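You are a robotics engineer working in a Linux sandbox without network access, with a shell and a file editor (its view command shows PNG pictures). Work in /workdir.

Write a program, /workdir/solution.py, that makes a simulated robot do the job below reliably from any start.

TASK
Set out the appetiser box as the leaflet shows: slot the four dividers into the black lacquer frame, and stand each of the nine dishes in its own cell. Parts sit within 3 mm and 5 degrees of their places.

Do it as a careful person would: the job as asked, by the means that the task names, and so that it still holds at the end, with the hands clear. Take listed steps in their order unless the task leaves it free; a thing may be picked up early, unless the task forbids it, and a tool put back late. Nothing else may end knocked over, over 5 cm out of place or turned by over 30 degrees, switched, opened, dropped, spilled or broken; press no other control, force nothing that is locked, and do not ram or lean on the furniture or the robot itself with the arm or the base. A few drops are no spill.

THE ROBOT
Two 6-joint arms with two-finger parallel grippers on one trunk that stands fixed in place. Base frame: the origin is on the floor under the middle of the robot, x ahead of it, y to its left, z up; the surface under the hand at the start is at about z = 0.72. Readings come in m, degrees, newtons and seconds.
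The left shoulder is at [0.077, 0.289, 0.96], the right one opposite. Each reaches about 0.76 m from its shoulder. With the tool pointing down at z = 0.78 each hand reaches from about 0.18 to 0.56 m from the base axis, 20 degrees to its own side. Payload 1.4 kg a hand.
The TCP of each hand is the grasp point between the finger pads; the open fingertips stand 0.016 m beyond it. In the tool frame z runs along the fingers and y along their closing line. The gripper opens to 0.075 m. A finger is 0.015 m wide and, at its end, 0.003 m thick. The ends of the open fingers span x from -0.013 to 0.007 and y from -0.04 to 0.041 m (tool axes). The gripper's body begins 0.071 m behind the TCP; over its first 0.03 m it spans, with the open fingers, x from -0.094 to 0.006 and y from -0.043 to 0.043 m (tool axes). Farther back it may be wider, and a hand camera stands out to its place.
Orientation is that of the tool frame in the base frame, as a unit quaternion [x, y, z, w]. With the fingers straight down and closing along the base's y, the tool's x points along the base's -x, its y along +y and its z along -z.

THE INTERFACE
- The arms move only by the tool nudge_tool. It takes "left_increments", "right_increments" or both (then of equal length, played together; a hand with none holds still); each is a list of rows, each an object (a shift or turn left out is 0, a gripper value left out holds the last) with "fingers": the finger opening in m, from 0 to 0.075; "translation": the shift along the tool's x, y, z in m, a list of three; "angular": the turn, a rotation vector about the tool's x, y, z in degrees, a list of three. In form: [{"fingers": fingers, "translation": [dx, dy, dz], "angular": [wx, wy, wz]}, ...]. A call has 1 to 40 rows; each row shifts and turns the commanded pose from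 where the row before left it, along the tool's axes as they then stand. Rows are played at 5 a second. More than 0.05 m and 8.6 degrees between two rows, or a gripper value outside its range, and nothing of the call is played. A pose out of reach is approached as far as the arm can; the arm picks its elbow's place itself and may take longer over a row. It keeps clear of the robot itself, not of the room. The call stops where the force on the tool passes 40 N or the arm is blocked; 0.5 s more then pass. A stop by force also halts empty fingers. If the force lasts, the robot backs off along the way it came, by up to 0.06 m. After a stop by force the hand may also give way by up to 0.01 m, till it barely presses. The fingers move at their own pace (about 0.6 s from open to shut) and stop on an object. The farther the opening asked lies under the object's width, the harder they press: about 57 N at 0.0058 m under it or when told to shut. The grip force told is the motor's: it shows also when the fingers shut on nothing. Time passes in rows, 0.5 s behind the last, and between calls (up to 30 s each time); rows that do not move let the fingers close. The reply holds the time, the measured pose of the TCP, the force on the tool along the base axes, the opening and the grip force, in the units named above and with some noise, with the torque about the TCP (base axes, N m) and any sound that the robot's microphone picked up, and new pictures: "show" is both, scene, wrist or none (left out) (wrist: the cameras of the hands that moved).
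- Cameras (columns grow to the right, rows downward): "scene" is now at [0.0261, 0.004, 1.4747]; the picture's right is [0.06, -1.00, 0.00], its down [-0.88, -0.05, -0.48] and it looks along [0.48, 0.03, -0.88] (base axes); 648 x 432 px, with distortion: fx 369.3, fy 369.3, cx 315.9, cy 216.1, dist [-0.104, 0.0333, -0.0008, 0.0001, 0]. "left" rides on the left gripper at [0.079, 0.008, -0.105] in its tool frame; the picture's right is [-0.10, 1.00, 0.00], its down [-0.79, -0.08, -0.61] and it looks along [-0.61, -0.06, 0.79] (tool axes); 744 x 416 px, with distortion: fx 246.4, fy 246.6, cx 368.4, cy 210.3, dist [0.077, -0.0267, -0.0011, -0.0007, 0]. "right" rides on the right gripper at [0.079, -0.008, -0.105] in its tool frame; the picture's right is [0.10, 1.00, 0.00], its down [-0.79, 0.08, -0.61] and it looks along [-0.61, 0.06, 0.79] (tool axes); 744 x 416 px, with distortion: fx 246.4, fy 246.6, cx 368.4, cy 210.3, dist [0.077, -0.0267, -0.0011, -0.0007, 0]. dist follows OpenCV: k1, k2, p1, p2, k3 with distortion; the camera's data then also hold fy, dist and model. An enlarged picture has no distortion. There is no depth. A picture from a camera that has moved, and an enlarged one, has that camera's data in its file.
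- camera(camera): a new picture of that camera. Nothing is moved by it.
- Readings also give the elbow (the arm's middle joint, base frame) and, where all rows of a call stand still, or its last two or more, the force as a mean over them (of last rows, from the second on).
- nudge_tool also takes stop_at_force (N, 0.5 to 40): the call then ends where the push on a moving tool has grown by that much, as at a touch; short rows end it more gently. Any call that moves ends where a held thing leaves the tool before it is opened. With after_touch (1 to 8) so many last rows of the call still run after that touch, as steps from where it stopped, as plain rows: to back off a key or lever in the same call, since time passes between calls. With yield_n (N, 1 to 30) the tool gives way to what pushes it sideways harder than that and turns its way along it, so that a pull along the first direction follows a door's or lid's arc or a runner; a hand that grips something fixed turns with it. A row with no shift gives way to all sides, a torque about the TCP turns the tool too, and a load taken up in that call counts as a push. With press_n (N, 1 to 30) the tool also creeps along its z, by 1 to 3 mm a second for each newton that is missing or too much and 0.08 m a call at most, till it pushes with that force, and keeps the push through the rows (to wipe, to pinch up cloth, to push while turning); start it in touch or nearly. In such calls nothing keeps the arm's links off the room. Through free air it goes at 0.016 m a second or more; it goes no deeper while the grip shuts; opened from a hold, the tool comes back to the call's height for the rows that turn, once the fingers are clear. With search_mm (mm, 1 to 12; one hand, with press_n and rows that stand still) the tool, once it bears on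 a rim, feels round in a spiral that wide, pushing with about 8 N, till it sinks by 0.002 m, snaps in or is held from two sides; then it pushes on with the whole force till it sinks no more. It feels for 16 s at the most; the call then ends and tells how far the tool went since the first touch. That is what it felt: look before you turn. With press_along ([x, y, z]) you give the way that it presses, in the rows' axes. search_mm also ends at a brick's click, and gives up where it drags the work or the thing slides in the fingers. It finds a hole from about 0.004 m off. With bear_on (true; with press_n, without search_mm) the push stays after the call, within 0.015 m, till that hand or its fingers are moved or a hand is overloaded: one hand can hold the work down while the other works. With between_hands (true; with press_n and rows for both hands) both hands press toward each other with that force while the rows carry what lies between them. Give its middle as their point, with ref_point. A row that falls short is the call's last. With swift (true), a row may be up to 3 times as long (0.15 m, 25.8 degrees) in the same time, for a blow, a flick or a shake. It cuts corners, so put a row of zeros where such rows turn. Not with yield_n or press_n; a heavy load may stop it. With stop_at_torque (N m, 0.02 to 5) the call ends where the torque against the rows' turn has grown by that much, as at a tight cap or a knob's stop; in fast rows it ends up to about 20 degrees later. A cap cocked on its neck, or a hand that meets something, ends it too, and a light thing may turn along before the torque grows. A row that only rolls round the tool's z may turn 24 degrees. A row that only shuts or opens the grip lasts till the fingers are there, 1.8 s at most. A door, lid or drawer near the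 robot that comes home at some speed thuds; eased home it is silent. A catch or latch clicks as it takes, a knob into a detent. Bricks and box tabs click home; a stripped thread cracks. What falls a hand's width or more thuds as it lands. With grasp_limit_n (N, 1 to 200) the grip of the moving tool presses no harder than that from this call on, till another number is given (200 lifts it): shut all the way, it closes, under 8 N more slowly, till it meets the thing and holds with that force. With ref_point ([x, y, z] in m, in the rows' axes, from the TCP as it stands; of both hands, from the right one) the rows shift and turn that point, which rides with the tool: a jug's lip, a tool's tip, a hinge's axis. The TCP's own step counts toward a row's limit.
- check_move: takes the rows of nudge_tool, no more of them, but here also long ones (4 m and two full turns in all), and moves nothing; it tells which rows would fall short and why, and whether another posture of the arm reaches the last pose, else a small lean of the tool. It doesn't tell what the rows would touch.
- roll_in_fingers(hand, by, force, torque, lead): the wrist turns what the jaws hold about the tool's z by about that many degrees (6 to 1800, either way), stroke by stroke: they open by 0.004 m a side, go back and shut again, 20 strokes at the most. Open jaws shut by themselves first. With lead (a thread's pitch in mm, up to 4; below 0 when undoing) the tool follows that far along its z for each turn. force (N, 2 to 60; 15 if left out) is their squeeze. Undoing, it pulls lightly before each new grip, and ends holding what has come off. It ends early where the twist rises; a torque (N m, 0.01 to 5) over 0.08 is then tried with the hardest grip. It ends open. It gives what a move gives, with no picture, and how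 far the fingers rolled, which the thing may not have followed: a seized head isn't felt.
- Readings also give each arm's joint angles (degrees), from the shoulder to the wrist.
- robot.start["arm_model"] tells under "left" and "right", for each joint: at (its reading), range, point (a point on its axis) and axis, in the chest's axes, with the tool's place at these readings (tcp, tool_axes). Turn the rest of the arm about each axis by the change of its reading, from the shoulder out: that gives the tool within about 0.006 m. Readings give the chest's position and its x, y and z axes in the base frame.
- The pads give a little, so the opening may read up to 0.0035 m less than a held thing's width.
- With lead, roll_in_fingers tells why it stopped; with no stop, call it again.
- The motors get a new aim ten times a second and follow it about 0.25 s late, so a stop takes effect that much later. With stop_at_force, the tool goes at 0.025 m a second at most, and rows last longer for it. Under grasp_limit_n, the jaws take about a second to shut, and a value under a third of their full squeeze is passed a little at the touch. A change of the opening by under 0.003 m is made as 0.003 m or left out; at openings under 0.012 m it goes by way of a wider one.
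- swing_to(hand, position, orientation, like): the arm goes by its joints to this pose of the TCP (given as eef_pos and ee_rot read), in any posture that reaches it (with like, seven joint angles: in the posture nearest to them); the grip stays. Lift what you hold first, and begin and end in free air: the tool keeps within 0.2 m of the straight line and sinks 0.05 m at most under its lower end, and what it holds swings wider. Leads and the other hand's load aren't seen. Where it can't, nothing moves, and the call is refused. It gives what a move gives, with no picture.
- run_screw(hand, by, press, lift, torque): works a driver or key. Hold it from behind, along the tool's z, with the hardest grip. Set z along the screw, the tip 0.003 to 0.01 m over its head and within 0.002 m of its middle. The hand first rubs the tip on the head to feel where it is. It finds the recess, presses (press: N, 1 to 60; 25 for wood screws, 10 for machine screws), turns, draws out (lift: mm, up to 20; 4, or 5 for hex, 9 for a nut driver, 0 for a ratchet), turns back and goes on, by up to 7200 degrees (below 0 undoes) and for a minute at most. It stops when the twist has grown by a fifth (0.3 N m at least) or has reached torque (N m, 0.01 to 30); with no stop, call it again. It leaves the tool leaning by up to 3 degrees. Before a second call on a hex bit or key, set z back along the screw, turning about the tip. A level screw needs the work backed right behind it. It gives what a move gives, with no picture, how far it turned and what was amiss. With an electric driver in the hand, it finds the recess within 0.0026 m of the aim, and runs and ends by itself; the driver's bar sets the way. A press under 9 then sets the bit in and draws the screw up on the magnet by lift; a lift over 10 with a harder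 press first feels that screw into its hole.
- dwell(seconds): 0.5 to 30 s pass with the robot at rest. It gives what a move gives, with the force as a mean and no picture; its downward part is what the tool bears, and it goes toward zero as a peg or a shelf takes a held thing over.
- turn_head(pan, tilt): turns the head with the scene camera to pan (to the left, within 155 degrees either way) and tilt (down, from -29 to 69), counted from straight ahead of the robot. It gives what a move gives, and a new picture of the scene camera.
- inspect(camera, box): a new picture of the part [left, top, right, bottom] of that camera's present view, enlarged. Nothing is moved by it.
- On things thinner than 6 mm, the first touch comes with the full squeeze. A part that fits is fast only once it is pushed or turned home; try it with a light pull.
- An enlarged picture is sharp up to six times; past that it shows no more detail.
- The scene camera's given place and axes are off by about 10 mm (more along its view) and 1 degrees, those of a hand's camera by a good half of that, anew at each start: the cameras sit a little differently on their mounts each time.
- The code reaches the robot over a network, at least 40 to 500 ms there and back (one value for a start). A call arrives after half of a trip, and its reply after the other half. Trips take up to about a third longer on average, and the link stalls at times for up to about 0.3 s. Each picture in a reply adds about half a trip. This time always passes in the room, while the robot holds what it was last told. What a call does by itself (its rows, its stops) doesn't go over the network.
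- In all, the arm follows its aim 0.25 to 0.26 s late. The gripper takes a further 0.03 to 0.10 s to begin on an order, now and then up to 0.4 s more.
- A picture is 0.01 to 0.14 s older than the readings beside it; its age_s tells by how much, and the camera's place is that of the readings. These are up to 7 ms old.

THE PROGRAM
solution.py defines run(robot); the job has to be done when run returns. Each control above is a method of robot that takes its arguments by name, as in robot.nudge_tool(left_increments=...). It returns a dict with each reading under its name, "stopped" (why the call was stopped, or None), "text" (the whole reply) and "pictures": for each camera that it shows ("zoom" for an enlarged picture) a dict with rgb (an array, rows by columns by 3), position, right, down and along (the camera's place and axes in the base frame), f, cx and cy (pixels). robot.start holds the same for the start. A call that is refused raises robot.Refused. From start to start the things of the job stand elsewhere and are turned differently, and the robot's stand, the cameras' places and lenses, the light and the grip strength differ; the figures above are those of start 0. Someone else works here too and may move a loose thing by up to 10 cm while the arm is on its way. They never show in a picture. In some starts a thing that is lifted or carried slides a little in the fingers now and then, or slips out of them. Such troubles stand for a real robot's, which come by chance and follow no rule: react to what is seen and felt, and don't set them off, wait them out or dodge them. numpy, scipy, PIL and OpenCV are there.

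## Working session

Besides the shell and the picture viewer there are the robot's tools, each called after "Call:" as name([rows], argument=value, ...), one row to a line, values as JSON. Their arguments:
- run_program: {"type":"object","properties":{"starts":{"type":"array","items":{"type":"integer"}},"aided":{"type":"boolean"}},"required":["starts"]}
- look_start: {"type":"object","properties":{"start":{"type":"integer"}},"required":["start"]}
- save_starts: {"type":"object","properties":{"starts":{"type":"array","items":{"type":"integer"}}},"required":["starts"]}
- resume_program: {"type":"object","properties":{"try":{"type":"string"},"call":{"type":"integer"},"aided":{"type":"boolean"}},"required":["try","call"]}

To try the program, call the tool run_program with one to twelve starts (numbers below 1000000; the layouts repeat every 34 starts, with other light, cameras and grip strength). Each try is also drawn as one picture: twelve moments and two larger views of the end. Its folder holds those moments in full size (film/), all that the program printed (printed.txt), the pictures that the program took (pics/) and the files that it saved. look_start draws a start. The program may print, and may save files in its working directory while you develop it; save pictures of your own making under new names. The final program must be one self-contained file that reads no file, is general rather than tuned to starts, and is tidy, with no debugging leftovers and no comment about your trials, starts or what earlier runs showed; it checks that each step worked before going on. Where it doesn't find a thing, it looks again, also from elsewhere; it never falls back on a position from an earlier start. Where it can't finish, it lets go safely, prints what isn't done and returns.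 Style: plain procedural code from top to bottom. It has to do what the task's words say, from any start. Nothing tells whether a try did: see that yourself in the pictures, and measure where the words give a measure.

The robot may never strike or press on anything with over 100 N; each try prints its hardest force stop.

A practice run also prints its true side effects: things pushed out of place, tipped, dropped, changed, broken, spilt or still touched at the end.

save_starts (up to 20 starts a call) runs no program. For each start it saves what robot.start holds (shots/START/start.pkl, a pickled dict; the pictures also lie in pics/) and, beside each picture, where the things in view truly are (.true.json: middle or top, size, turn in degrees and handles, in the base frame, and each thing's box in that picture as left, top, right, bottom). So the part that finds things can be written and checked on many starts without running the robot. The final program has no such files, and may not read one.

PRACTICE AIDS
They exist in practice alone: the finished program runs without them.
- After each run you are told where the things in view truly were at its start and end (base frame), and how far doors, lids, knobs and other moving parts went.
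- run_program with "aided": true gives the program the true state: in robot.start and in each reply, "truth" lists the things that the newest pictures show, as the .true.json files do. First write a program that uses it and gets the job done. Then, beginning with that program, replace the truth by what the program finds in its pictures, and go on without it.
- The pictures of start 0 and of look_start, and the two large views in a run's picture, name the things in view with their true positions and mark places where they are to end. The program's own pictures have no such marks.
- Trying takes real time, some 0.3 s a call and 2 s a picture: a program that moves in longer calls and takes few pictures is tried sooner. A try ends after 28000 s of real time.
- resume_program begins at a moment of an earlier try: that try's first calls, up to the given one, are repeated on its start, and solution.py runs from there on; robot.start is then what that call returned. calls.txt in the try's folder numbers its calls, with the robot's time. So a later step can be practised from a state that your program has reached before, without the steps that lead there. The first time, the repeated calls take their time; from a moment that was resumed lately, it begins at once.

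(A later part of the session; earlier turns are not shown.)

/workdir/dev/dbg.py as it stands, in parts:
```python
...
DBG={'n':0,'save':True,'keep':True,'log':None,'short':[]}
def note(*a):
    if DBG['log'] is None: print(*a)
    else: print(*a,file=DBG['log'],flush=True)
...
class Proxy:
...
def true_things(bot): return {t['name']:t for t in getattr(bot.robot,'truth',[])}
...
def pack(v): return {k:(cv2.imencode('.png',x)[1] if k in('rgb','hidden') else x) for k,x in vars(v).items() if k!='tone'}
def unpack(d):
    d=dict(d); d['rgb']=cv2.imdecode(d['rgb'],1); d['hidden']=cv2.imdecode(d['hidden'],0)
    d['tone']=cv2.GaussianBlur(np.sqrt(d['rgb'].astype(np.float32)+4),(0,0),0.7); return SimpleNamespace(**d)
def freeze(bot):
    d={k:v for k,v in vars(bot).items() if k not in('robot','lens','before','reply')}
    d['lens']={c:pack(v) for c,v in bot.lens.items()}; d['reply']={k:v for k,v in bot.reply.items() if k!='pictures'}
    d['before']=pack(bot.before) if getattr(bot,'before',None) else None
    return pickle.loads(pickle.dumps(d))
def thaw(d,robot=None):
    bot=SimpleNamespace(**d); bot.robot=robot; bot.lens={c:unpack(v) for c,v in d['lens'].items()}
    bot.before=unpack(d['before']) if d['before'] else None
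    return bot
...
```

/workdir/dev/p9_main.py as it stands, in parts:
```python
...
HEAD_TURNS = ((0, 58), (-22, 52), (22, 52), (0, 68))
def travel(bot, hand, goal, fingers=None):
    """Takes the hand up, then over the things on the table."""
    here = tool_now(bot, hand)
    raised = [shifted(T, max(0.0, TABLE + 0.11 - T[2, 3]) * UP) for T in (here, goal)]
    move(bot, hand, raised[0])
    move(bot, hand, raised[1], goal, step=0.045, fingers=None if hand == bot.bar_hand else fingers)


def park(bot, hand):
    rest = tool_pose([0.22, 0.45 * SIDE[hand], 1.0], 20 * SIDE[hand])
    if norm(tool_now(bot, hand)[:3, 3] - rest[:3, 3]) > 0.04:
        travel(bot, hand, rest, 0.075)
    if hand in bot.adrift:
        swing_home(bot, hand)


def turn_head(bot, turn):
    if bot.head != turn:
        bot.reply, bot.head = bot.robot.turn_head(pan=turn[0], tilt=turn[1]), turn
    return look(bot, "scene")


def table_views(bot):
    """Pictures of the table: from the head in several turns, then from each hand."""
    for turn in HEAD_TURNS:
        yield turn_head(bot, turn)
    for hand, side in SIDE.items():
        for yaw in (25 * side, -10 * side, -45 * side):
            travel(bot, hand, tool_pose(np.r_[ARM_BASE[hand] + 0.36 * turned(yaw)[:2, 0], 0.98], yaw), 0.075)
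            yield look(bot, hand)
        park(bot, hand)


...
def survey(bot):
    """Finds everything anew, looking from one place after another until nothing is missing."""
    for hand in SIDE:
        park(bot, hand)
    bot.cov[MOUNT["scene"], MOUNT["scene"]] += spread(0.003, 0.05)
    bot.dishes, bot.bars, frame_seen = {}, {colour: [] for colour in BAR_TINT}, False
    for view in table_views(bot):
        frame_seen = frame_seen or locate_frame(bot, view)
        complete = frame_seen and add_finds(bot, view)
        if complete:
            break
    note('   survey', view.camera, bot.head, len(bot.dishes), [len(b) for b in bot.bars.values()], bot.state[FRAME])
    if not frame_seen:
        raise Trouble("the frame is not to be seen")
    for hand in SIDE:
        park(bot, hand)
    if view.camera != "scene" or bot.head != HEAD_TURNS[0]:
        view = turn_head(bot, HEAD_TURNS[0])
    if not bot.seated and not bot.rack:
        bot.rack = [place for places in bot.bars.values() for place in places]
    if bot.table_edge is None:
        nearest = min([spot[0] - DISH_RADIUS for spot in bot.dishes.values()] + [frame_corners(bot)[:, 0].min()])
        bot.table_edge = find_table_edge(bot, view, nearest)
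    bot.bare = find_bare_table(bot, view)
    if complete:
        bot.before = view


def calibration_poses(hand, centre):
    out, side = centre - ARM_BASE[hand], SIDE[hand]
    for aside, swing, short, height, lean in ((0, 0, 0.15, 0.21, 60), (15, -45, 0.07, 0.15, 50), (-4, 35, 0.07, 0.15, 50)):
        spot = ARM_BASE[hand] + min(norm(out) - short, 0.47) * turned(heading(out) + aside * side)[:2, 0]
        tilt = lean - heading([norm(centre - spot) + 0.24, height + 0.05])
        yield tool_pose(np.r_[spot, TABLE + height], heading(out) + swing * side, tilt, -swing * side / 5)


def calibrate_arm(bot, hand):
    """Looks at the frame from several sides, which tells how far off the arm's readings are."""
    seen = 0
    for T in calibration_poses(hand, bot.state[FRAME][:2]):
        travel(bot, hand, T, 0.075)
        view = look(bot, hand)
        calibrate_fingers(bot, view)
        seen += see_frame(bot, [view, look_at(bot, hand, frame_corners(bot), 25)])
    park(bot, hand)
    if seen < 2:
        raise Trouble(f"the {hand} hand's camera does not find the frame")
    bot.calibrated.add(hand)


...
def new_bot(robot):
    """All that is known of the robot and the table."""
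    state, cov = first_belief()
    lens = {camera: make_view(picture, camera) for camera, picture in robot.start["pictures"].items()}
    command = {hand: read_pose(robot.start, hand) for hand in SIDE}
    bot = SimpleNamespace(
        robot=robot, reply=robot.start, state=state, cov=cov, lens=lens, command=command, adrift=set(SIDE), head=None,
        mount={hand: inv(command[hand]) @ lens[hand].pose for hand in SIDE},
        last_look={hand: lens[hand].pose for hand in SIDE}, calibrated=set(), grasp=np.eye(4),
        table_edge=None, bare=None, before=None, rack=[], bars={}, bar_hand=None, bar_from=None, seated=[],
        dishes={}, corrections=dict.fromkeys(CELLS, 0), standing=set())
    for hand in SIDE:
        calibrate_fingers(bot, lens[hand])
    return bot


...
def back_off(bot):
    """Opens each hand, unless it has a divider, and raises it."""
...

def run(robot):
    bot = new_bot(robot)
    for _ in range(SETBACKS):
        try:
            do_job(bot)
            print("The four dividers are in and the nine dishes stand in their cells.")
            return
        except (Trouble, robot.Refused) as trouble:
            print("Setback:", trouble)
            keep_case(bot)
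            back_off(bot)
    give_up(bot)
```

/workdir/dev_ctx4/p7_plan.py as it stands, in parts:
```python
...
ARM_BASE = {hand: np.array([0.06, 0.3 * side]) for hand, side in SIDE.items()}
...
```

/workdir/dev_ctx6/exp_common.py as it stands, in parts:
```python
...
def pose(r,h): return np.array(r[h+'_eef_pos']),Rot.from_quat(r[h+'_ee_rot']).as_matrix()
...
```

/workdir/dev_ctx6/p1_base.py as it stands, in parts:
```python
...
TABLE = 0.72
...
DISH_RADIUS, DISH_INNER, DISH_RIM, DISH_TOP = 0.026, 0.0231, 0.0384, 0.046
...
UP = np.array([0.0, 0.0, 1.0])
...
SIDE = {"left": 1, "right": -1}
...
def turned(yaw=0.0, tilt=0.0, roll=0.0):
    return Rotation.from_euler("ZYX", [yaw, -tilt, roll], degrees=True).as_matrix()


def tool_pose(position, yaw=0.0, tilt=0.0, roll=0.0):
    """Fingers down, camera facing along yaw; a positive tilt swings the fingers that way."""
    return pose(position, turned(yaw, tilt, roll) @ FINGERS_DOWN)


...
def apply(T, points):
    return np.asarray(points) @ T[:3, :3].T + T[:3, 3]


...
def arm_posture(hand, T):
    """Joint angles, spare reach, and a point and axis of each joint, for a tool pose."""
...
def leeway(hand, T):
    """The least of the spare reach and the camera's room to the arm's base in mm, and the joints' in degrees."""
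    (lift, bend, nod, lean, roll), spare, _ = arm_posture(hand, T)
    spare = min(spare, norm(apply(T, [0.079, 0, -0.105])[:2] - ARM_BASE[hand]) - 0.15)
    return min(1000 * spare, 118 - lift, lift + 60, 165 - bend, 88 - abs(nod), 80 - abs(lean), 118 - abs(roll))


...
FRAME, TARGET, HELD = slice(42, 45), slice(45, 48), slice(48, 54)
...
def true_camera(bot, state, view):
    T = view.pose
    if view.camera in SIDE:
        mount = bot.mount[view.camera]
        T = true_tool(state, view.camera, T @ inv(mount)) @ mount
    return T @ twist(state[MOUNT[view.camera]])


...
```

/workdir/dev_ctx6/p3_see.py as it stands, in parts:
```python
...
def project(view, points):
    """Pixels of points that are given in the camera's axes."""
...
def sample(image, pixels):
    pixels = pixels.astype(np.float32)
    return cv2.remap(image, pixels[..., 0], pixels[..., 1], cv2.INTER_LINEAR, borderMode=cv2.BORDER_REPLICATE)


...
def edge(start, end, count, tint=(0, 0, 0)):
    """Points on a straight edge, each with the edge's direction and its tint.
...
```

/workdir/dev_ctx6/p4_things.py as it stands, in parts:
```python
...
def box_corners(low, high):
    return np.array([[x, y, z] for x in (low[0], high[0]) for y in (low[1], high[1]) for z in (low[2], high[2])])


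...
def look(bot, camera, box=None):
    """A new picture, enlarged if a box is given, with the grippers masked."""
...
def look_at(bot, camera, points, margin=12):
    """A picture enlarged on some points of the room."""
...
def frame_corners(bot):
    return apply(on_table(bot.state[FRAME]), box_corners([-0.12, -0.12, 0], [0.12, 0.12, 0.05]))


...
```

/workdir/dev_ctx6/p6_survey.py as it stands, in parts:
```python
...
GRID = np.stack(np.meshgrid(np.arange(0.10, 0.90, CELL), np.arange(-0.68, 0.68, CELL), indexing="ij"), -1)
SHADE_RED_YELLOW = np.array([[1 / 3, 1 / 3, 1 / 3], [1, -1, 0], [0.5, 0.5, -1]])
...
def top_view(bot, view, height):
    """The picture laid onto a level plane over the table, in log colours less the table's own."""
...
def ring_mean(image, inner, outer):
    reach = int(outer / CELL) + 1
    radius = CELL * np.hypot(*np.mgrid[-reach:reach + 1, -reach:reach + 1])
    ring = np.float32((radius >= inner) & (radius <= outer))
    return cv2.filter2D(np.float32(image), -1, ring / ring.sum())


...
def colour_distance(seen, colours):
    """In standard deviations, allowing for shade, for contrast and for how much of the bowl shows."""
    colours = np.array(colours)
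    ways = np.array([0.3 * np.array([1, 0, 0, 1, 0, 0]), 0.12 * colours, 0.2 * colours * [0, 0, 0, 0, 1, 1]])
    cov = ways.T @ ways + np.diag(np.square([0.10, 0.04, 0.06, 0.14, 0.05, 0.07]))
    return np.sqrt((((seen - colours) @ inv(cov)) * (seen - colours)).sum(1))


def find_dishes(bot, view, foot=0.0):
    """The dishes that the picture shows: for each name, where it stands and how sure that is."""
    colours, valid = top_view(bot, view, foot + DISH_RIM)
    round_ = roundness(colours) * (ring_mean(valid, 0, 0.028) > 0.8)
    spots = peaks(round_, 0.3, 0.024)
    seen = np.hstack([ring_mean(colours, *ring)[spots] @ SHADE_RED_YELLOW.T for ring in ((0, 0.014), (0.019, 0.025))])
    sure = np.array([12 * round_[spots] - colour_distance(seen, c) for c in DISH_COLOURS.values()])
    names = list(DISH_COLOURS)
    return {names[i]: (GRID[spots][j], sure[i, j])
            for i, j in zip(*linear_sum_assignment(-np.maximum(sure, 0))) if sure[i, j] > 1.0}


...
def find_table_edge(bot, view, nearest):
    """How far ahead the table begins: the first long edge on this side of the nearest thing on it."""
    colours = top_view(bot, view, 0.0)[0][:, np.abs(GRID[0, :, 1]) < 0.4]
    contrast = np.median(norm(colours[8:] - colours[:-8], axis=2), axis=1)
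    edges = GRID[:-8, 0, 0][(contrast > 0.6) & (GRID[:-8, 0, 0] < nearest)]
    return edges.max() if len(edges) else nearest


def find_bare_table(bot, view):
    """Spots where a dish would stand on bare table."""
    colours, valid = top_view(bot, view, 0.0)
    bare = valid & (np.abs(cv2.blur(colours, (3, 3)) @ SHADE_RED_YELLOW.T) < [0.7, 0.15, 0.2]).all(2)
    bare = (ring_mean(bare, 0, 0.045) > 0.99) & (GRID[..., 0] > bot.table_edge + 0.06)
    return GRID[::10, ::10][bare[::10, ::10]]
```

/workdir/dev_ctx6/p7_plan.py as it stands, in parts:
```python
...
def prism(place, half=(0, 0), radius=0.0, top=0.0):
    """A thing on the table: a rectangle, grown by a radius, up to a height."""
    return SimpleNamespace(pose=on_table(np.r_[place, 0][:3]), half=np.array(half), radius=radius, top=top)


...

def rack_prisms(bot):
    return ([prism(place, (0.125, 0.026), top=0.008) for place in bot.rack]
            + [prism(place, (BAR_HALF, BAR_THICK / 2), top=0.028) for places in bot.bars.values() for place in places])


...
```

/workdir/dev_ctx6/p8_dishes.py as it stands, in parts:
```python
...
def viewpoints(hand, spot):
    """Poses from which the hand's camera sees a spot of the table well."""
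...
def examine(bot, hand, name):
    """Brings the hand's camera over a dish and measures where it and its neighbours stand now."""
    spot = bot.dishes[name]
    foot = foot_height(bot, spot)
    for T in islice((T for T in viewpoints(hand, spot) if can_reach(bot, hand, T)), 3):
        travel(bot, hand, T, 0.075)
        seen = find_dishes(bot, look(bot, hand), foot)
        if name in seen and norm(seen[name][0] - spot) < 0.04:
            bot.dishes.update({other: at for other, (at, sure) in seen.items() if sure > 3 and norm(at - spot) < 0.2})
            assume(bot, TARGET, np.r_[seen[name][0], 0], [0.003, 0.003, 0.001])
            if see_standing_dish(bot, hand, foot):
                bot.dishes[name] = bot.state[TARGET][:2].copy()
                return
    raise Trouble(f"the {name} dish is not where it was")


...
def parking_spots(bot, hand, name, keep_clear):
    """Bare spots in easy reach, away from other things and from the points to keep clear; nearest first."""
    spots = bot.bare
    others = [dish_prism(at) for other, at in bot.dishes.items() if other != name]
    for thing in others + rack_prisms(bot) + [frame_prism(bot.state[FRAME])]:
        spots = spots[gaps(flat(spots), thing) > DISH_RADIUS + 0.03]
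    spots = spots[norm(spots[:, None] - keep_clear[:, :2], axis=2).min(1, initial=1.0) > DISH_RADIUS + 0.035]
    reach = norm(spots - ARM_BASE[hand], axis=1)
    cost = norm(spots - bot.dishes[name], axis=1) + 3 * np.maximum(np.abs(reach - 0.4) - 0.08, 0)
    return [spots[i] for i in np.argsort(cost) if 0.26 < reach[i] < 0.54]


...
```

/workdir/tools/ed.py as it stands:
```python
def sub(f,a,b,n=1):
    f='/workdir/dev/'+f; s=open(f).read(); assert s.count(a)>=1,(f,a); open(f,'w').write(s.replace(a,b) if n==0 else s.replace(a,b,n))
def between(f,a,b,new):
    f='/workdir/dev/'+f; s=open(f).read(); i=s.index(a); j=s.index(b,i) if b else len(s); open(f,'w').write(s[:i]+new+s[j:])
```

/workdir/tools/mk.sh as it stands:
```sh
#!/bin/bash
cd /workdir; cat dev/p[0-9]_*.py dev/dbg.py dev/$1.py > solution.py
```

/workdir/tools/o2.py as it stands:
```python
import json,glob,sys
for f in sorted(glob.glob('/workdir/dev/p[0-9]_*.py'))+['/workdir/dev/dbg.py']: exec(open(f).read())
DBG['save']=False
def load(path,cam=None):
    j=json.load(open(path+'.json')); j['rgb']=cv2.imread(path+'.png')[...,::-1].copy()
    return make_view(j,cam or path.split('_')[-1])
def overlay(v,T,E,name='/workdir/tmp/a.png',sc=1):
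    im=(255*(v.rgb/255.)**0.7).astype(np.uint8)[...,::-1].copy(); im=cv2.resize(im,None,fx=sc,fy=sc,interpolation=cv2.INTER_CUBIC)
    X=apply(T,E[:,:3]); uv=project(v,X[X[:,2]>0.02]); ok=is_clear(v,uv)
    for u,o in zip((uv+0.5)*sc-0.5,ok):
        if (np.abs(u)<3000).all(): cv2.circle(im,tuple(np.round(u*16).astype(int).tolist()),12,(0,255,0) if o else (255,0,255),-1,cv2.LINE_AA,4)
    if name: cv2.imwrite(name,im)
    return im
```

```bash
cd /workdir && python3 - <<'E'
import sys; sys.path.insert(0,'tools')
from ed import *
sub('p6_survey.py','''    """In standard deviations, allowing for shade, for contrast and for how much of the bowl shows."""
    colours = np.array(colours)
    ways = np.array([0.3 * np.array([1, 0, 0, 1, 0, 0]), 0.12 * colours, 0.2 * colours * [0, 0, 0, 0, 1, 1]])
''','''    """In standard deviations, allowing for shade and its warmth, for contrast and for how much of the bowl shows."""
    colours = np.array(colours)
    ways = np.array([2 * (0.3, 0, 0), 2 * (-0.1, 0.04, 0.1), 0.12 * colours, 0.2 * colours * [0, 0, 0, 0, 1, 1]])
''')
sub('p6_survey.py','if sure[i, j] > 1.0}','if sure[i, j] > 1.4}')
between('p6_survey.py','def find_bare_table',None,'''def find_bare_table(bot, view):
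    """For each place, whether the picture shows that a dish would stand on bare table there."""
    colours, valid = top_view(bot, view, 0.0)
    bare = valid & (np.abs(cv2.blur(colours, (3, 3)) @ SHADE_RED_YELLOW.T) < [0.7, 0.15, 0.25]).all(2)
    return ring_mean(bare, 0, 0.04) > 0.99
''')
sub('p7_plan.py','''def rack_prisms(bot):
    return ([prism(place, (0.125, 0.026), top=0.008) for place in bot.rack]
''','''def fixtures(bot):
    """The plate that the arms stand on, the rack and the dividers in it."""
    return ([prism([-0.14, 0], (0.3, 0.44), top=0.145)]
            + [prism(place, (0.125, 0.026), top=0.008) for place in bot.rack]
''')
for f in ('p7_plan.py','p8_dishes.py'): sub(f,'rack_prisms','fixtures',0)
sub('p8_dishes.py','''    spots = bot.bare
''','''    spots = GRID[::10, ::10][bot.bare[::10, ::10]]
    spots = spots[((bot.area[0] < spots) & (spots < bot.area[1])).all(1)]
''')
sub('p8_dishes.py','''        seen = find_dishes(bot, look(bot, hand), foot)
''','''        view = look(bot, hand)
        seen = find_dishes(bot, view, foot)
        bot.bare |= find_bare_table(bot, view)
''')
between('p9_main.py','    if bot.table_edge is None:','def calibration_poses','''    if bot.area is None:
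        things = np.vstack([*bot.dishes.values(), frame_corners(bot)[:, :2], *[place[:2] for place in bot.rack]])
        bot.table_edge = find_table_edge(bot, view, things[:, 0].min() - 0.01)
        bot.area = np.array([[bot.table_edge + 0.06, things[:, 1].min() - 0.1], things.max(0) + [0.04, 0.1]])
    bot.bare |= find_bare_table(bot, view)
    if complete:
        bot.before = view


''')
sub('p9_main.py','table_edge=None, bare=None, before=None,','table_edge=None, area=None, bare=np.zeros(GRID.shape[:2], bool), before=None,')
E
cat > tmp/t2.py <<'E'
exec(open('/workdir/tools/o2.py').read())
for yaw,reach,tilt in ((25,.36,0),(-10,.30,-20),(-10,.28,-25),(-45,.36,0),(-50,.32,-20),(20,.30,-20)):
    T=tool_pose(np.r_[ARM_BASE['left']+reach*turned(yaw)[:2,0],0.96],yaw,tilt); print(yaw,reach,tilt,round(leeway('left',T)),arm_posture('left',T)[0].round())
E
python3 tmp/t2.py
```

```text
25 0.36 0 9 [30. 71. 79.  0.  0.]
-10 0.3 -20 -7 [35. 70. 95. -0. -0.]
-10 0.28 -25 -9 [34. 73. 97. -0.  0.]
-45 0.36 0 9 [30. 71. 79.  0. -0.]
-50 0.32 -20 -11 [40. 61. 99. -0.  0.]
20 0.3 -20 -7 [35. 70. 95. -0.  0.]
```

```bash
cd /workdir && python3 - <<'E'
import sys; sys.path.insert(0,'tools')
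from ed import *
sub('p9_main.py','''        for yaw in (25 * side, -10 * side, -45 * side):
            travel(bot, hand, tool_pose(np.r_[ARM_BASE[hand] + 0.36 * turned(yaw)[:2, 0], 0.98], yaw), 0.075)
''','''        for out, yaw in side * np.array([(25, -65), (15, 15), (-45, -45)]):
            travel(bot, hand, tool_pose(np.r_[ARM_BASE[hand] + 0.36 * turned(out)[:2, 0], 0.98], yaw), 0.075)
''')
open('dev/dbg.py','a').write('''def resumed(robot,cases):
    """cases: list of (run dir, call); picks the one whose time matches"""
    for d,n in cases:
        f=pickle.load(open(f'/workdir/runs/{d}/bot{n}.pkl','rb'))
        if abs(f['reply']['time_s']-robot.start['time_s'])<3 and norm(np.subtract(f['reply']['left_eef_pos'],robot.start['left_eef_pos']))<0.02:
            bot=thaw(f,robot); bot.reply=robot.start
            if not hasattr(bot,'area'):
                bot.area=np.array([[0.27,-0.55],[0.68,0.55]]); bare=np.zeros(GRID.shape[:2],np.uint8)
                for p in bot.bare: bare|=(np.abs(GRID-p)<0.011).all(2)
                bot.bare=bare>0
            for k,v in NEW.items():
                if not hasattr(bot,k): setattr(bot,k,v)
            return bot
    raise SystemExit('no case')
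NEW={}
def all_cases():
    import glob
    return [(f.split('/')[-2],int(f.split('bot')[-1][:-4])) for f in sorted(glob.glob('/workdir/runs/*/bot*.pkl'))]
''')
open('dev/e16.py','w').write('''def run(robot):
    DBG['log']=open('log.txt','w'); robot=Proxy(robot)
    bot=resumed(robot,all_cases()); back_off(bot)
    for hand in SIDE: park(bot,hand)
    v=turn_head(bot,HEAD_TURNS[0]); t=true_things(bot)
    name=[n for n in t if 'dish' in n and t[n]['tilt']>20][0]
    off=bot.state[FRAME][:2]-t['lacquer frame']['centre'][:2]; spot=np.array(t[name]['centre'][:2])+off
    out=[]
    for T in viewpoints('right',spot)[:3]:
        travel(bot,'right',T,0.075)
        out.append([pack(look(bot,'right')),pack(look_at(bot,'right',box_corners(np.r_[spot-0.04,TABLE],np.r_[spot+0.04,TABLE+0.05])))])
    pickle.dump(dict(bot=freeze(bot),spot=spot,views=out,head=pack(v),truth=t[name]),open('case.pkl','wb'))
''')
E
bash tools/mk.sh e16; python3 -c "import solution"
```

```text
(no output)
```

Call:
resume_program(try="034_start106", call=356, aided=true)

```text
start 106: the program ran to its end; ended at 567 s after 21 calls; force stops 0; side effects: none; picture: runs/035_start106/film.png
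truly, at the start (base frame, m): lacquer frame middle [0.551, -0.078, 0.735], turned -88.0 degrees; red divider middle [0.44, 0.298, 0.735], turned 0.0 degrees; pale divider middle [0.44, 0.246, 0.735], turned 0.0 degrees; red divider middle [0.44, 0.194, 0.735], turned 0.0 degrees; pale divider middle [0.44, 0.142, 0.735], turned 0.0 degrees; edamame dish middle [0.364, -0.541, 0.742], turned 144.0 degrees; tofu dish middle [0.501, -0.273, 0.742], turned 90.0 degrees; pumpkin dish middle [0.298, -0.121, 0.742], turned -85.0 degrees; black bean dish middle [0.606, -0.26, 0.742], turned -80.0 degrees; radish dish middle [0.354, -0.313, 0.742], turned -156.0 degrees; roe dish middle [0.304, -0.204, 0.742], turned -56.0 degrees; omelette dish middle [0.263, 0.033, 0.742], turned -136.0 degrees; cucumber dish middle [0.554, -0.458, 0.742], turned 117.0 degrees; plum dish middle [0.634, -0.341, 0.742], turned 64.0 degrees
truly, at the end (base frame, m): lacquer frame middle [0.384, -0.032, 0.735], turned -89.0 degrees; red divider middle [0.347, -0.032, 0.739], turned -89.0 degrees; pale divider middle [0.384, 0.005, 0.739], turned 1.0 degrees; red divider middle [0.421, -0.031, 0.739], turned -89.0 degrees; pale divider middle [0.385, -0.068, 0.739], turned 1.0 degrees; edamame dish middle [0.457, 0.042, 0.75], turned -136.0 degrees; tofu dish middle [0.459, -0.03, 0.75], turned 121.0 degrees; pumpkin dish middle [0.459, -0.104, 0.75], turned -96.0 degrees; black bean dish middle [0.573, -0.135, 0.746], turned 14.0 degrees; radish dish middle [0.354, -0.313, 0.742], turned -156.0 degrees; roe dish middle [0.304, -0.204, 0.742], turned -56.0 degrees; omelette dish middle [0.386, 0.381, 0.742], turned -69.0 degrees; cucumber dish middle [0.554, -0.458, 0.742], turned 117.0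 degrees; plum dish middle [0.634, -0.341, 0.742], turned 64.0 degrees; appetiser leaflet middle [0.839, -0.051, 0.853], turned -90.0 degrees; sushi boat leaflet middle [0.43, 0.741, 0.873], turned 180.0 degrees
```

Call:
resume_program(try="034_start116", call=482, aided=true)

```text
start 116: the program ran to its end; ended at 745 s after 21 calls; force stops 0; side effects: none; picture: runs/036_start116/film.png
truly, at the start (base frame, m): lacquer frame middle [0.474, 0.075, 0.735], turned 88.0 degrees; red divider middle [0.39, 0.398, 0.735], turned 0.0 degrees; pale divider middle [0.39, 0.346, 0.735], turned 0.0 degrees; red divider middle [0.39, 0.294, 0.735], turned 0.0 degrees; pale divider middle [0.39, 0.242, 0.735], turned 0.0 degrees; edamame dish middle [0.361, -0.387, 0.742], turned -60.0 degrees; tofu dish middle [0.634, -0.214, 0.742], turned -93.0 degrees; pumpkin dish middle [0.472, -0.233, 0.742], turned 144.0 degrees; black bean dish middle [0.233, -0.403, 0.742], turned -174.0 degrees; radish dish middle [0.264, -0.037, 0.742], turned 56.0 degrees; roe dish middle [0.566, -0.101, 0.742], turned -118.0 degrees; omelette dish middle [0.231, -0.156, 0.742], turned 134.0 degrees; cucumber dish middle [0.664, -0.307, 0.742], turned 125.0 degrees; plum dish middle [0.464, -0.137, 0.742], turned -50.0 degrees
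truly, at the end (base frame, m): lacquer frame middle [0.415, -0.004, 0.735], turned 94.0 degrees; red divider middle [0.378, -0.007, 0.739], turned -86.0 degrees; pale divider middle [0.413, 0.032, 0.739], turned 4.0 degrees; red divider middle [0.452, -0.002, 0.739], turned -86.0 degrees; pale divider middle [0.417, -0.041, 0.739], turned 3.0 degrees; edamame dish middle [0.483, 0.072, 0.75], turned 0.0 degrees; tofu dish middle [0.489, 0.0, 0.75], turned -66.0 degrees; pumpkin dish middle [0.493, -0.073, 0.75], turned 163.0 degrees; black bean dish middle [0.41, 0.069, 0.75], turned -153.0 degrees; radish dish middle [0.416, -0.005, 0.75], turned 43.0 degrees; roe dish middle [0.324, -0.259, 0.746], turned 159.0 degrees; omelette dish middle [0.231, -0.156, 0.742], turned 134.0 degrees; cucumber dish middle [0.664, -0.307, 0.742], turned 125.0 degrees; plum dish middle [0.397, -0.276, 0.742], turned -69.0 degrees
```

```bash
cd /workdir && cat > tmp/show.py <<'E'
exec(open('/workdir/tools/o2.py').read())
rows=[]
for d in sys.argv[1:]:
    c=pickle.load(open(f'runs/{d}/case.pkl','rb'))
    ims=[cv2.resize(unpack(v[1]).rgb,(496,277),interpolation=cv2.INTER_AREA) for v in c['views'][:3]]
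    ims+=[np.zeros_like(ims[0])]*(3-len(ims)); rows.append(np.hstack(ims))
cv2.imwrite('tmp/a.png',(255*(np.vstack(rows)[...,::-1]/255.)**0.75).astype(np.uint8))
E
python3 tmp/show.py 035_start106 036_start116 033_start115
```

```text
(no output)
```

View /workdir/tmp/a.png

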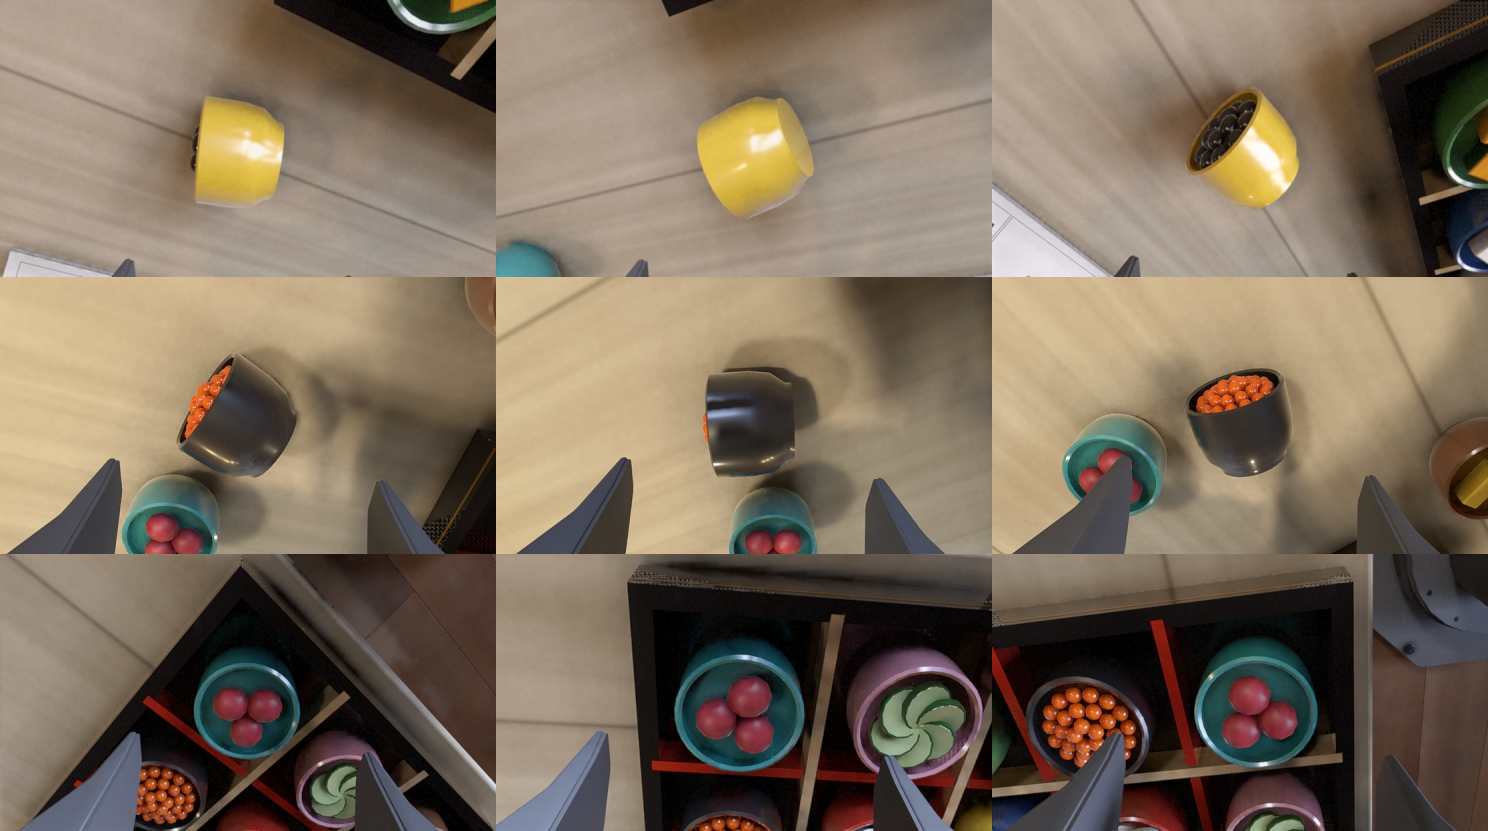

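```bash
cd /workdir && cat > dev/p8_fallen.py <<'E'


# ---------------------------------------------------------------- finding what has fallen

def changes(bot, height):
    """For each place, how much it differs both from the bare table and from before the fall."""
    (now, valid), (before, was_valid) = (top_view(bot, view, height) for view in (turn_head(bot, HEAD_TURNS[0]), bot.before))
    mix = SHADE_RED_YELLOW.T * [1, 2, 2]
    return np.minimum(norm((now - before) @ mix, axis=2), norm(now @ mix, axis=2)).clip(0, 1) * valid * was_valid


def edge_field(view, blur):
    """At each pixel, the doubled angle of the colour gradient, as a vector that is 1 long on a clear edge."""
    gx, gy = (cv2.Sobel(cv2.GaussianBlur(view.tone, (0, 0), blur), -1, *order, scale=blur / 8) for order in ((1, 0), (0, 1)))
    energy = (gx * gx + gy * gy).sum(2) + 0.3**2
    field = np.dstack([(gx * gx - gy * gy).sum(2), 2 * (gx * gy).sum(2)]) * ((view.hidden == 0) / energy)[..., None]
    field[[0, -1]] = field[:, [0, -1]] = 0
    return field


def edge_support(bot, view, outline, rotations, centres, blur):
    """For each rotation and centre of a thing, how well the picture's edges follow its outline: 1 at best, 0 by chance."""
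    camera, middle = true_camera(bot, bot.state, view), centres.mean(0)
    field, support = edge_field(view, max(0.7, blur * view.focal[0] / norm(camera[:3, 3] - middle))), []
    for rotation in rotations:
        edges = outline((camera[:3, 3] - middle) @ rotation)
        T = inv(camera) @ pose(middle, rotation)
        points = apply(T, edges[:, :3])
        along = (project(view, apply(T, edges[:, :3] + 1e-4 * edges[:, 3:6])) - project(view, points)) @ [1, 1j]
        seen = sample(field, project(view, points + ((centres - middle) @ camera[:3, :3])[:, None])) @ [1, 1j]
        support.append(-(seen * np.exp(-2j * np.angle(along))).real.mean(1))
    return np.array(support)


def find_pose(bot, views, outline, rotations, centres, wobble):
    """The best of many poses of a thing, refined, and the support that pictures from several places give it.

    wobble is about half the step between the rotations, about the thing's own axes.
    """
    def scores(rotations, centres, blur):
        return np.mean([edge_support(bot, view, outline, rotations, centres, blur) for view in views], 0)

    random, coarse, found = np.random.default_rng(0), scores(rotations, centres, 0.002), []
    for first in np.argsort(-coarse.max(1))[:8]:
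        rotation, centre = rotations[first], centres[coarse[first].argmax()]
        for size in (1.0, 0.7, 0.5, 0.35, 0.25):
            turns = [rotation, *(rotation @ Rotation.from_rotvec(size * random.normal(0, wobble, (16, 3)), True).as_matrix())]
            places = centre + np.vstack([np.zeros(3), size * random.normal(0, 0.003, (80, 3))])
            fine = scores(turns, places, 0.0003 + 0.001 * size)
            turn, place = np.unravel_index(fine.argmax(), fine.shape)
            rotation, centre = turns[turn], places[place]
        found.append((fine.max(), pose(centre, rotation)))
    note('   poses', [(round(s, 2), T[:3, 2].round(1).tolist()) for s, T in found])
    return max(found, key=lambda option: option[0])


def lattice(*ranges):
    return np.array(list(product(*ranges)))


# ---------------------------------------------------------------- standing a fallen dish up

DISH_MIDDLE = 0.022
CIRCLE = np.array([turned(yaw)[:, 0] for yaw in range(0, 360, 10)])
BOWL = [radius * CIRCLE + (height - DISH_MIDDLE) * UP for radius, height in (
    (0.018, 0.0), (0.0235, 0.009), (0.0253, 0.018), (DISH_RADIUS, DISH_RIM), (DISH_INNER, DISH_RIM))]


def loop_edges(corners, count):
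    """Evenly spaced points round a polygon, each with the edge's direction."""
    corners = np.vstack([corners, corners[:1]])
    way = np.r_[0, np.cumsum(norm(np.diff(corners, axis=0), axis=1))]
    points = np.array([np.interp(np.linspace(0, way[-1], count + 1), way, axis) for axis in corners.T]).T
    return np.hstack([(points[1:] + points[:-1]) / 2, np.diff(points, axis=0)])


def bowl_outline(eye):
    """The silhouette of a dish about its middle, and the circle of the end that faces the eye."""
    points = np.vstack(BOWL[:4])
    flattened = (points - eye) @ np.linalg.svd([eye])[2][1:].T / ((eye - points) @ eye)[:, None]
    hull = points[cv2.convexHull(np.float32(flattened), returnPoints=False)[:, 0]]
    return np.vstack([loop_edges(hull, 48), loop_edges(BOWL[3 if eye[2] > 0 else 0], 24)])


def fit_fallen_dish(bot, views, spot):
    rotations = [turned(yaw, -lean) for lean in range(0, 181, 18)
                 for yaw in np.arange(0, 360, 18 / max(np.sin(np.radians(lean)), 0.05))]
    centres = np.r_[spot, TABLE] + lattice(*2 * [np.linspace(-0.02, 0.02, 11)], np.linspace(0.022, 0.058, 7))
    return find_pose(bot, views, bowl_outline, rotations, centres, (8, 8, 0))
E
cat > tmp/fd.py <<'E'
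exec(open('/workdir/tools/o2.py').read())
import time
rows=[]
for d in sys.argv[1:]:
    c=pickle.load(open(f'runs/{d}/case.pkl','rb')); bot=thaw(c['bot']); views=[unpack(v[1]) for v in c['views'][:3]]
    t=time.time(); s,T=fit_fallen_dish(bot,views,c['spot']+[0.006,-0.005]); print(d,round(s,2),T[:3,3],c['spot'],T[:3,2],round(time.time()-t,1))
    ims=[]
    for v in views:
        X=inv(true_camera(bot,bot.state,v))@T; ims.append(cv2.resize(overlay(v,X,bowl_outline(inv(X)[:3,3]),None),(496,277),interpolation=cv2.INTER_AREA))
    rows.append(np.hstack(ims))
cv2.imwrite('tmp/a.png',np.vstack(rows))
E
python3 tmp/fd.py 035_start106 036_start116 033_start115
```

```text
   poses [(np.float64(0.48), [-0.6, -0.3, 0.7]), (np.float64(0.57), [0.3, -1.0, -0.0]), (np.float64(0.48), [-0.5, -0.3, 0.8]), (np.float64(0.46), [-0.4, -0.3, 0.9]), (np.float64(0.47), [-0.4, -0.3, 0.9]), (np.float64(0.49), [-0.5, -0.3, 0.8]), (np.float64(0.39), [-0.7, 0.3, 0.6]), (np.float64(0.4), [-0.7, 0.3, 0.7])]
035_start106 0.57 [ 0.5752 -0.1402  0.7441] [ 0.5725 -0.1387] [ 0.281  -0.9589 -0.0389] 5.9
   poses [(np.float64(0.49), [-0.8, 0.3, 0.6]), (np.float64(0.5), [-0.8, 0.4, 0.4]), (np.float64(0.52), [-0.2, -0.4, 0.9]), (np.float64(0.55), [-0.4, -0.1, 0.9]), (np.float64(0.5), [-0.3, -0.6, 0.7]), (np.float64(0.51), [-0.5, 0.0, 0.9]), (np.float64(0.53), [-0.4, -0.3, 0.9]), (np.float64(0.53), [-0.3, -0.4, 0.9])]
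036_start116 0.55 [ 0.3145 -0.2573  0.7341] [ 0.308  -0.2584] [-0.4115 -0.1252  0.9028] 5.5
   poses [(np.float64(0.92), [-0.0, -0.0, 1.0]), (np.float64(0.91), [-0.0, 0.0, 1.0]), (np.float64(0.82), [-0.4, -0.4, 0.8]), (np.float64(0.92), [-0.0, 0.0, 1.0]), (np.float64(0.82), [-0.4, -0.4, 0.9]), (np.float64(0.82), [-0.4, -0.4, 0.9]), (np.float64(0.91), [-0.0, -0.0, 1.0]), (np.float64(0.89), [-0.0, -0.1, 1.0])]
033_start115 0.92 [ 0.3598 -0.0798  0.7517] [ 0.3619 -0.0777] [-0.01    0.0089  0.9999] 5.4
```

View /workdir/tmp/a.png

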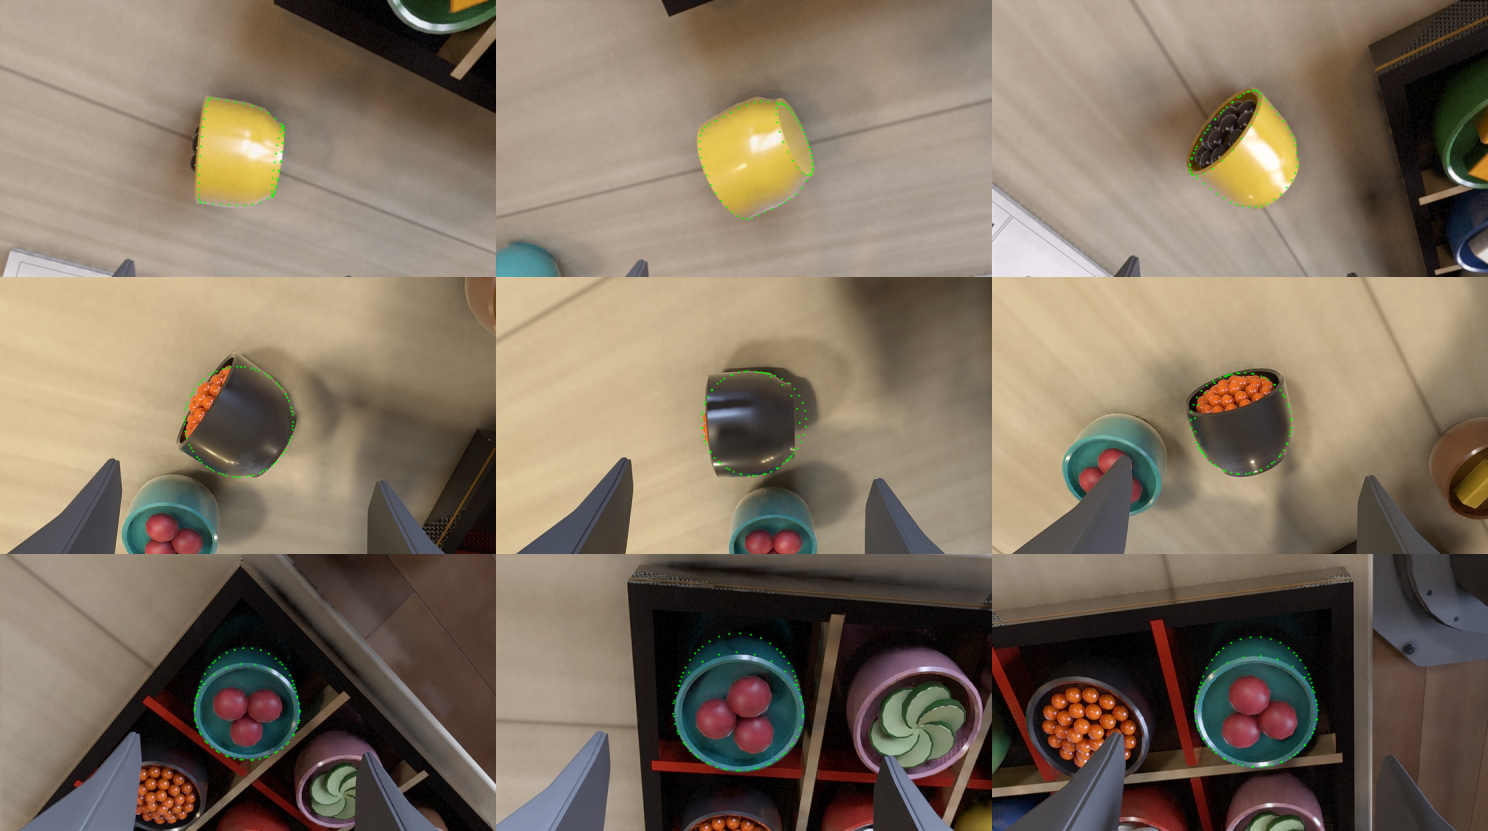

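```bash
cd /workdir && python3 - <<'E'
import sys; sys.path.insert(0,'tools')
from ed import *
between('p8_fallen.py','    random, coarse, found','def lattice','''    random, coarse, found = np.random.default_rng(0), scores(rotations, centres, 0.0016), []
    worth = coarse.max(1)
    while len(found) < 10 and worth.max() > 0:
        rotation, centre = rotations[worth.argmax()], centres[coarse[worth.argmax()].argmax()]
        worth[np.array(rotations)[:, :, 2] @ rotation[:, 2] > 0.85] = 0
        for size in (1.0, 0.7, 0.5, 0.35, 0.25):
            turns = [rotation, *(rotation @ Rotation.from_rotvec(size * random.normal(0, wobble, (16, 3)), True).as_matrix())]
            places = centre + np.vstack([np.zeros(3), size * random.normal(0, 0.003, (80, 3))])
            fine = scores(turns, places, 0.0003 + 0.0008 * size)
            turn, place = np.unravel_index(fine.argmax(), fine.shape)
            rotation, centre = turns[turn], places[place]
        found.append((fine.max(), pose(centre, rotation)))
    note('   poses', [(float(round(s, 2)), T[:3, 2].round(1).tolist()) for s, T in sorted(found, key=lambda f: -f[0])[:5]])
    return max(found, key=lambda option: option[0], default=(0.0, None))


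''')
between('p8_fallen.py','def bowl_outline','def fit_fallen','''def bowl_outline(eye):
    """The silhouette of a dish about its middle, and the near half of an end that faces the eye."""
    points = np.vstack(BOWL)
    flattened = (points - eye) @ np.linalg.svd([eye])[2][1:].T / ((eye - points) @ eye)[:, None]
    edges = [loop_edges(points[cv2.convexHull(np.float32(flattened), returnPoints=False)[:, 0]], 60)]
    if abs(eye[2]) > 0.3 * norm(eye):
        end = loop_edges(BOWL[-1], 36) if eye[2] > 0 else loop_edges(BOWL[0], 24)
        edges.append(end[end[:, :2] @ eye[:2] > 0.01 * norm(eye[:2])])
    return np.vstack(edges)


''')
sub('p8_fallen.py',', (DISH_RADIUS, DISH_RIM), (DISH_INNER, DISH_RIM))]',', (DISH_RADIUS, DISH_RIM))]')
E
python3 tmp/fd.py 035_start106 036_start116 033_start115
```

```text
   poses [(0.61, [0.3, -1.0, -0.1]), (0.47, [-0.6, -0.3, 0.7]), (0.45, [-0.4, -0.3, 0.9]), (0.42, [-0.0, 0.9, -0.4]), (0.41, [0.5, -0.3, -0.8])]
035_start106 0.61 [ 0.5748 -0.1404  0.7439] [ 0.5725 -0.1387] [ 0.2723 -0.9606 -0.0564] 6.5
   poses [(0.65, [-0.3, -0.9, -0.0]), (0.56, [-0.4, -0.3, 0.9]), (0.53, [0.1, 0.2, -1.0]), (0.51, [-0.2, -0.2, 1.0]), (0.48, [0.5, 0.9, -0.2])]
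036_start116 0.65 [ 0.3085 -0.2606  0.7463] [ 0.308  -0.2584] [-0.3314 -0.9434 -0.0103] 6.0
   poses [(0.89, [-0.0, -0.0, 1.0]), (0.8, [-0.4, -0.4, 0.9]), (0.8, [-0.4, -0.4, 0.8]), (0.79, [-0.5, -0.3, 0.8]), (0.76, [0.2, 0.1, -1.0])]
033_start115 0.89 [ 0.3599 -0.0792  0.7513] [ 0.3619 -0.0777] [-0.0038 -0.0233  0.9997] 6.3
```

View /workdir/tmp/a.png

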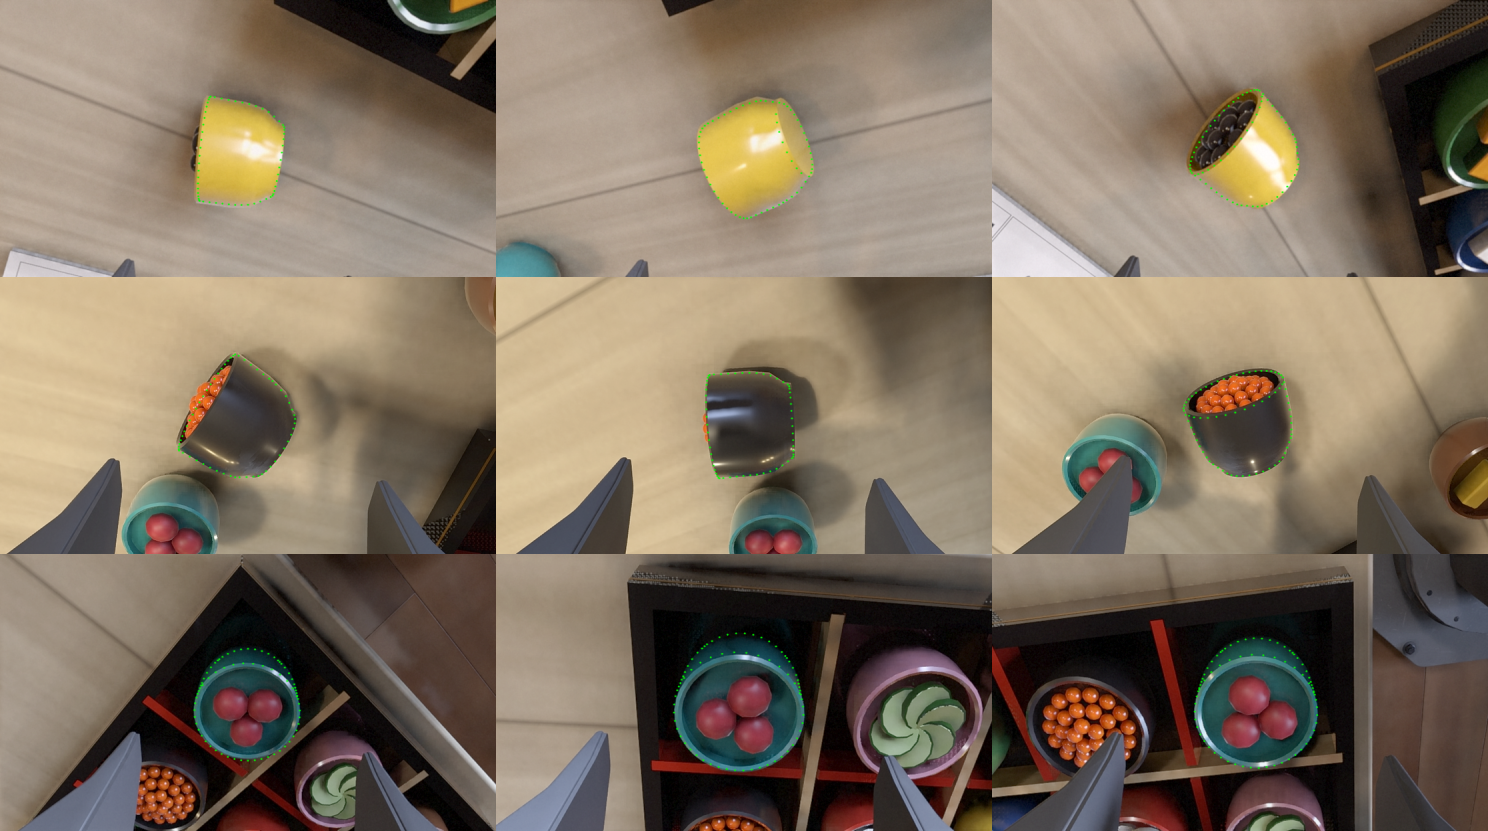

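```bash
cd /workdir && cat > tmp/prof.py <<'E'
exec(open('/workdir/tools/o2.py').read())
note=lambda *a:None
# back-project the strongest silhouette edge onto the profile (r,z) plane
pts=[]
for d in ('035_start106','036_start116'):
    c=pickle.load(open(f'runs/{d}/case.pkl','rb')); bot=thaw(c['bot']); views=[unpack(v[1]) for v in c['views'][:3]]
    s,T=fit_fallen_dish(bot,views,c['spot'])
    for v in views:
        X=inv(true_camera(bot,bot.state,v))@T; eye=inv(X)[:3,3]
        if abs(eye[2])>0.25*norm(eye): continue
        f=np.arctan2(eye[1],eye[0]); R=np.arange(0.014,0.030,0.0001); row=[]
        for z in np.arange(0.001,0.040,0.003):
            rr=[]
            for sg in (-1,1):
                ph=f+sg*np.arccos(R/norm(eye[:2])); P=np.c_[R*np.cos(ph),R*np.sin(ph),0*R+z-DISH_MIDDLE]
                t=sample(v.tone,project(v,apply(X,P))[None])[0]; g=norm(t[6:]-t[:-6],axis=1); rr.append(R[3+g.argmax()])
            row.append(round(500*sum(rr),1))
        print(d,[float(x) for x in row])
print(np.arange(1,40,3))
E
python3 tmp/prof.py
```

```text
035_start106 [19.2, 19.5, 22.2, 23.9, 24.8, 25.2, 26.2, 26.6, 26.6, 26.5, 26.5, 26.5, 26.6]
036_start116 [18.8, 20.3, 23.4, 20.5, 21.3, 22.0, 22.2, 23.0, 23.0, 26.1, 26.2, 26.2, 25.9]
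036_start116 [16.8, 25.5, 24.1, 20.8, 22.0, 25.6, 26.0, 26.2, 26.2, 26.1, 26.2, 25.6, 22.6]
[ 1  4  7 10 13 16 19 22 25 28 31 34 37]
```

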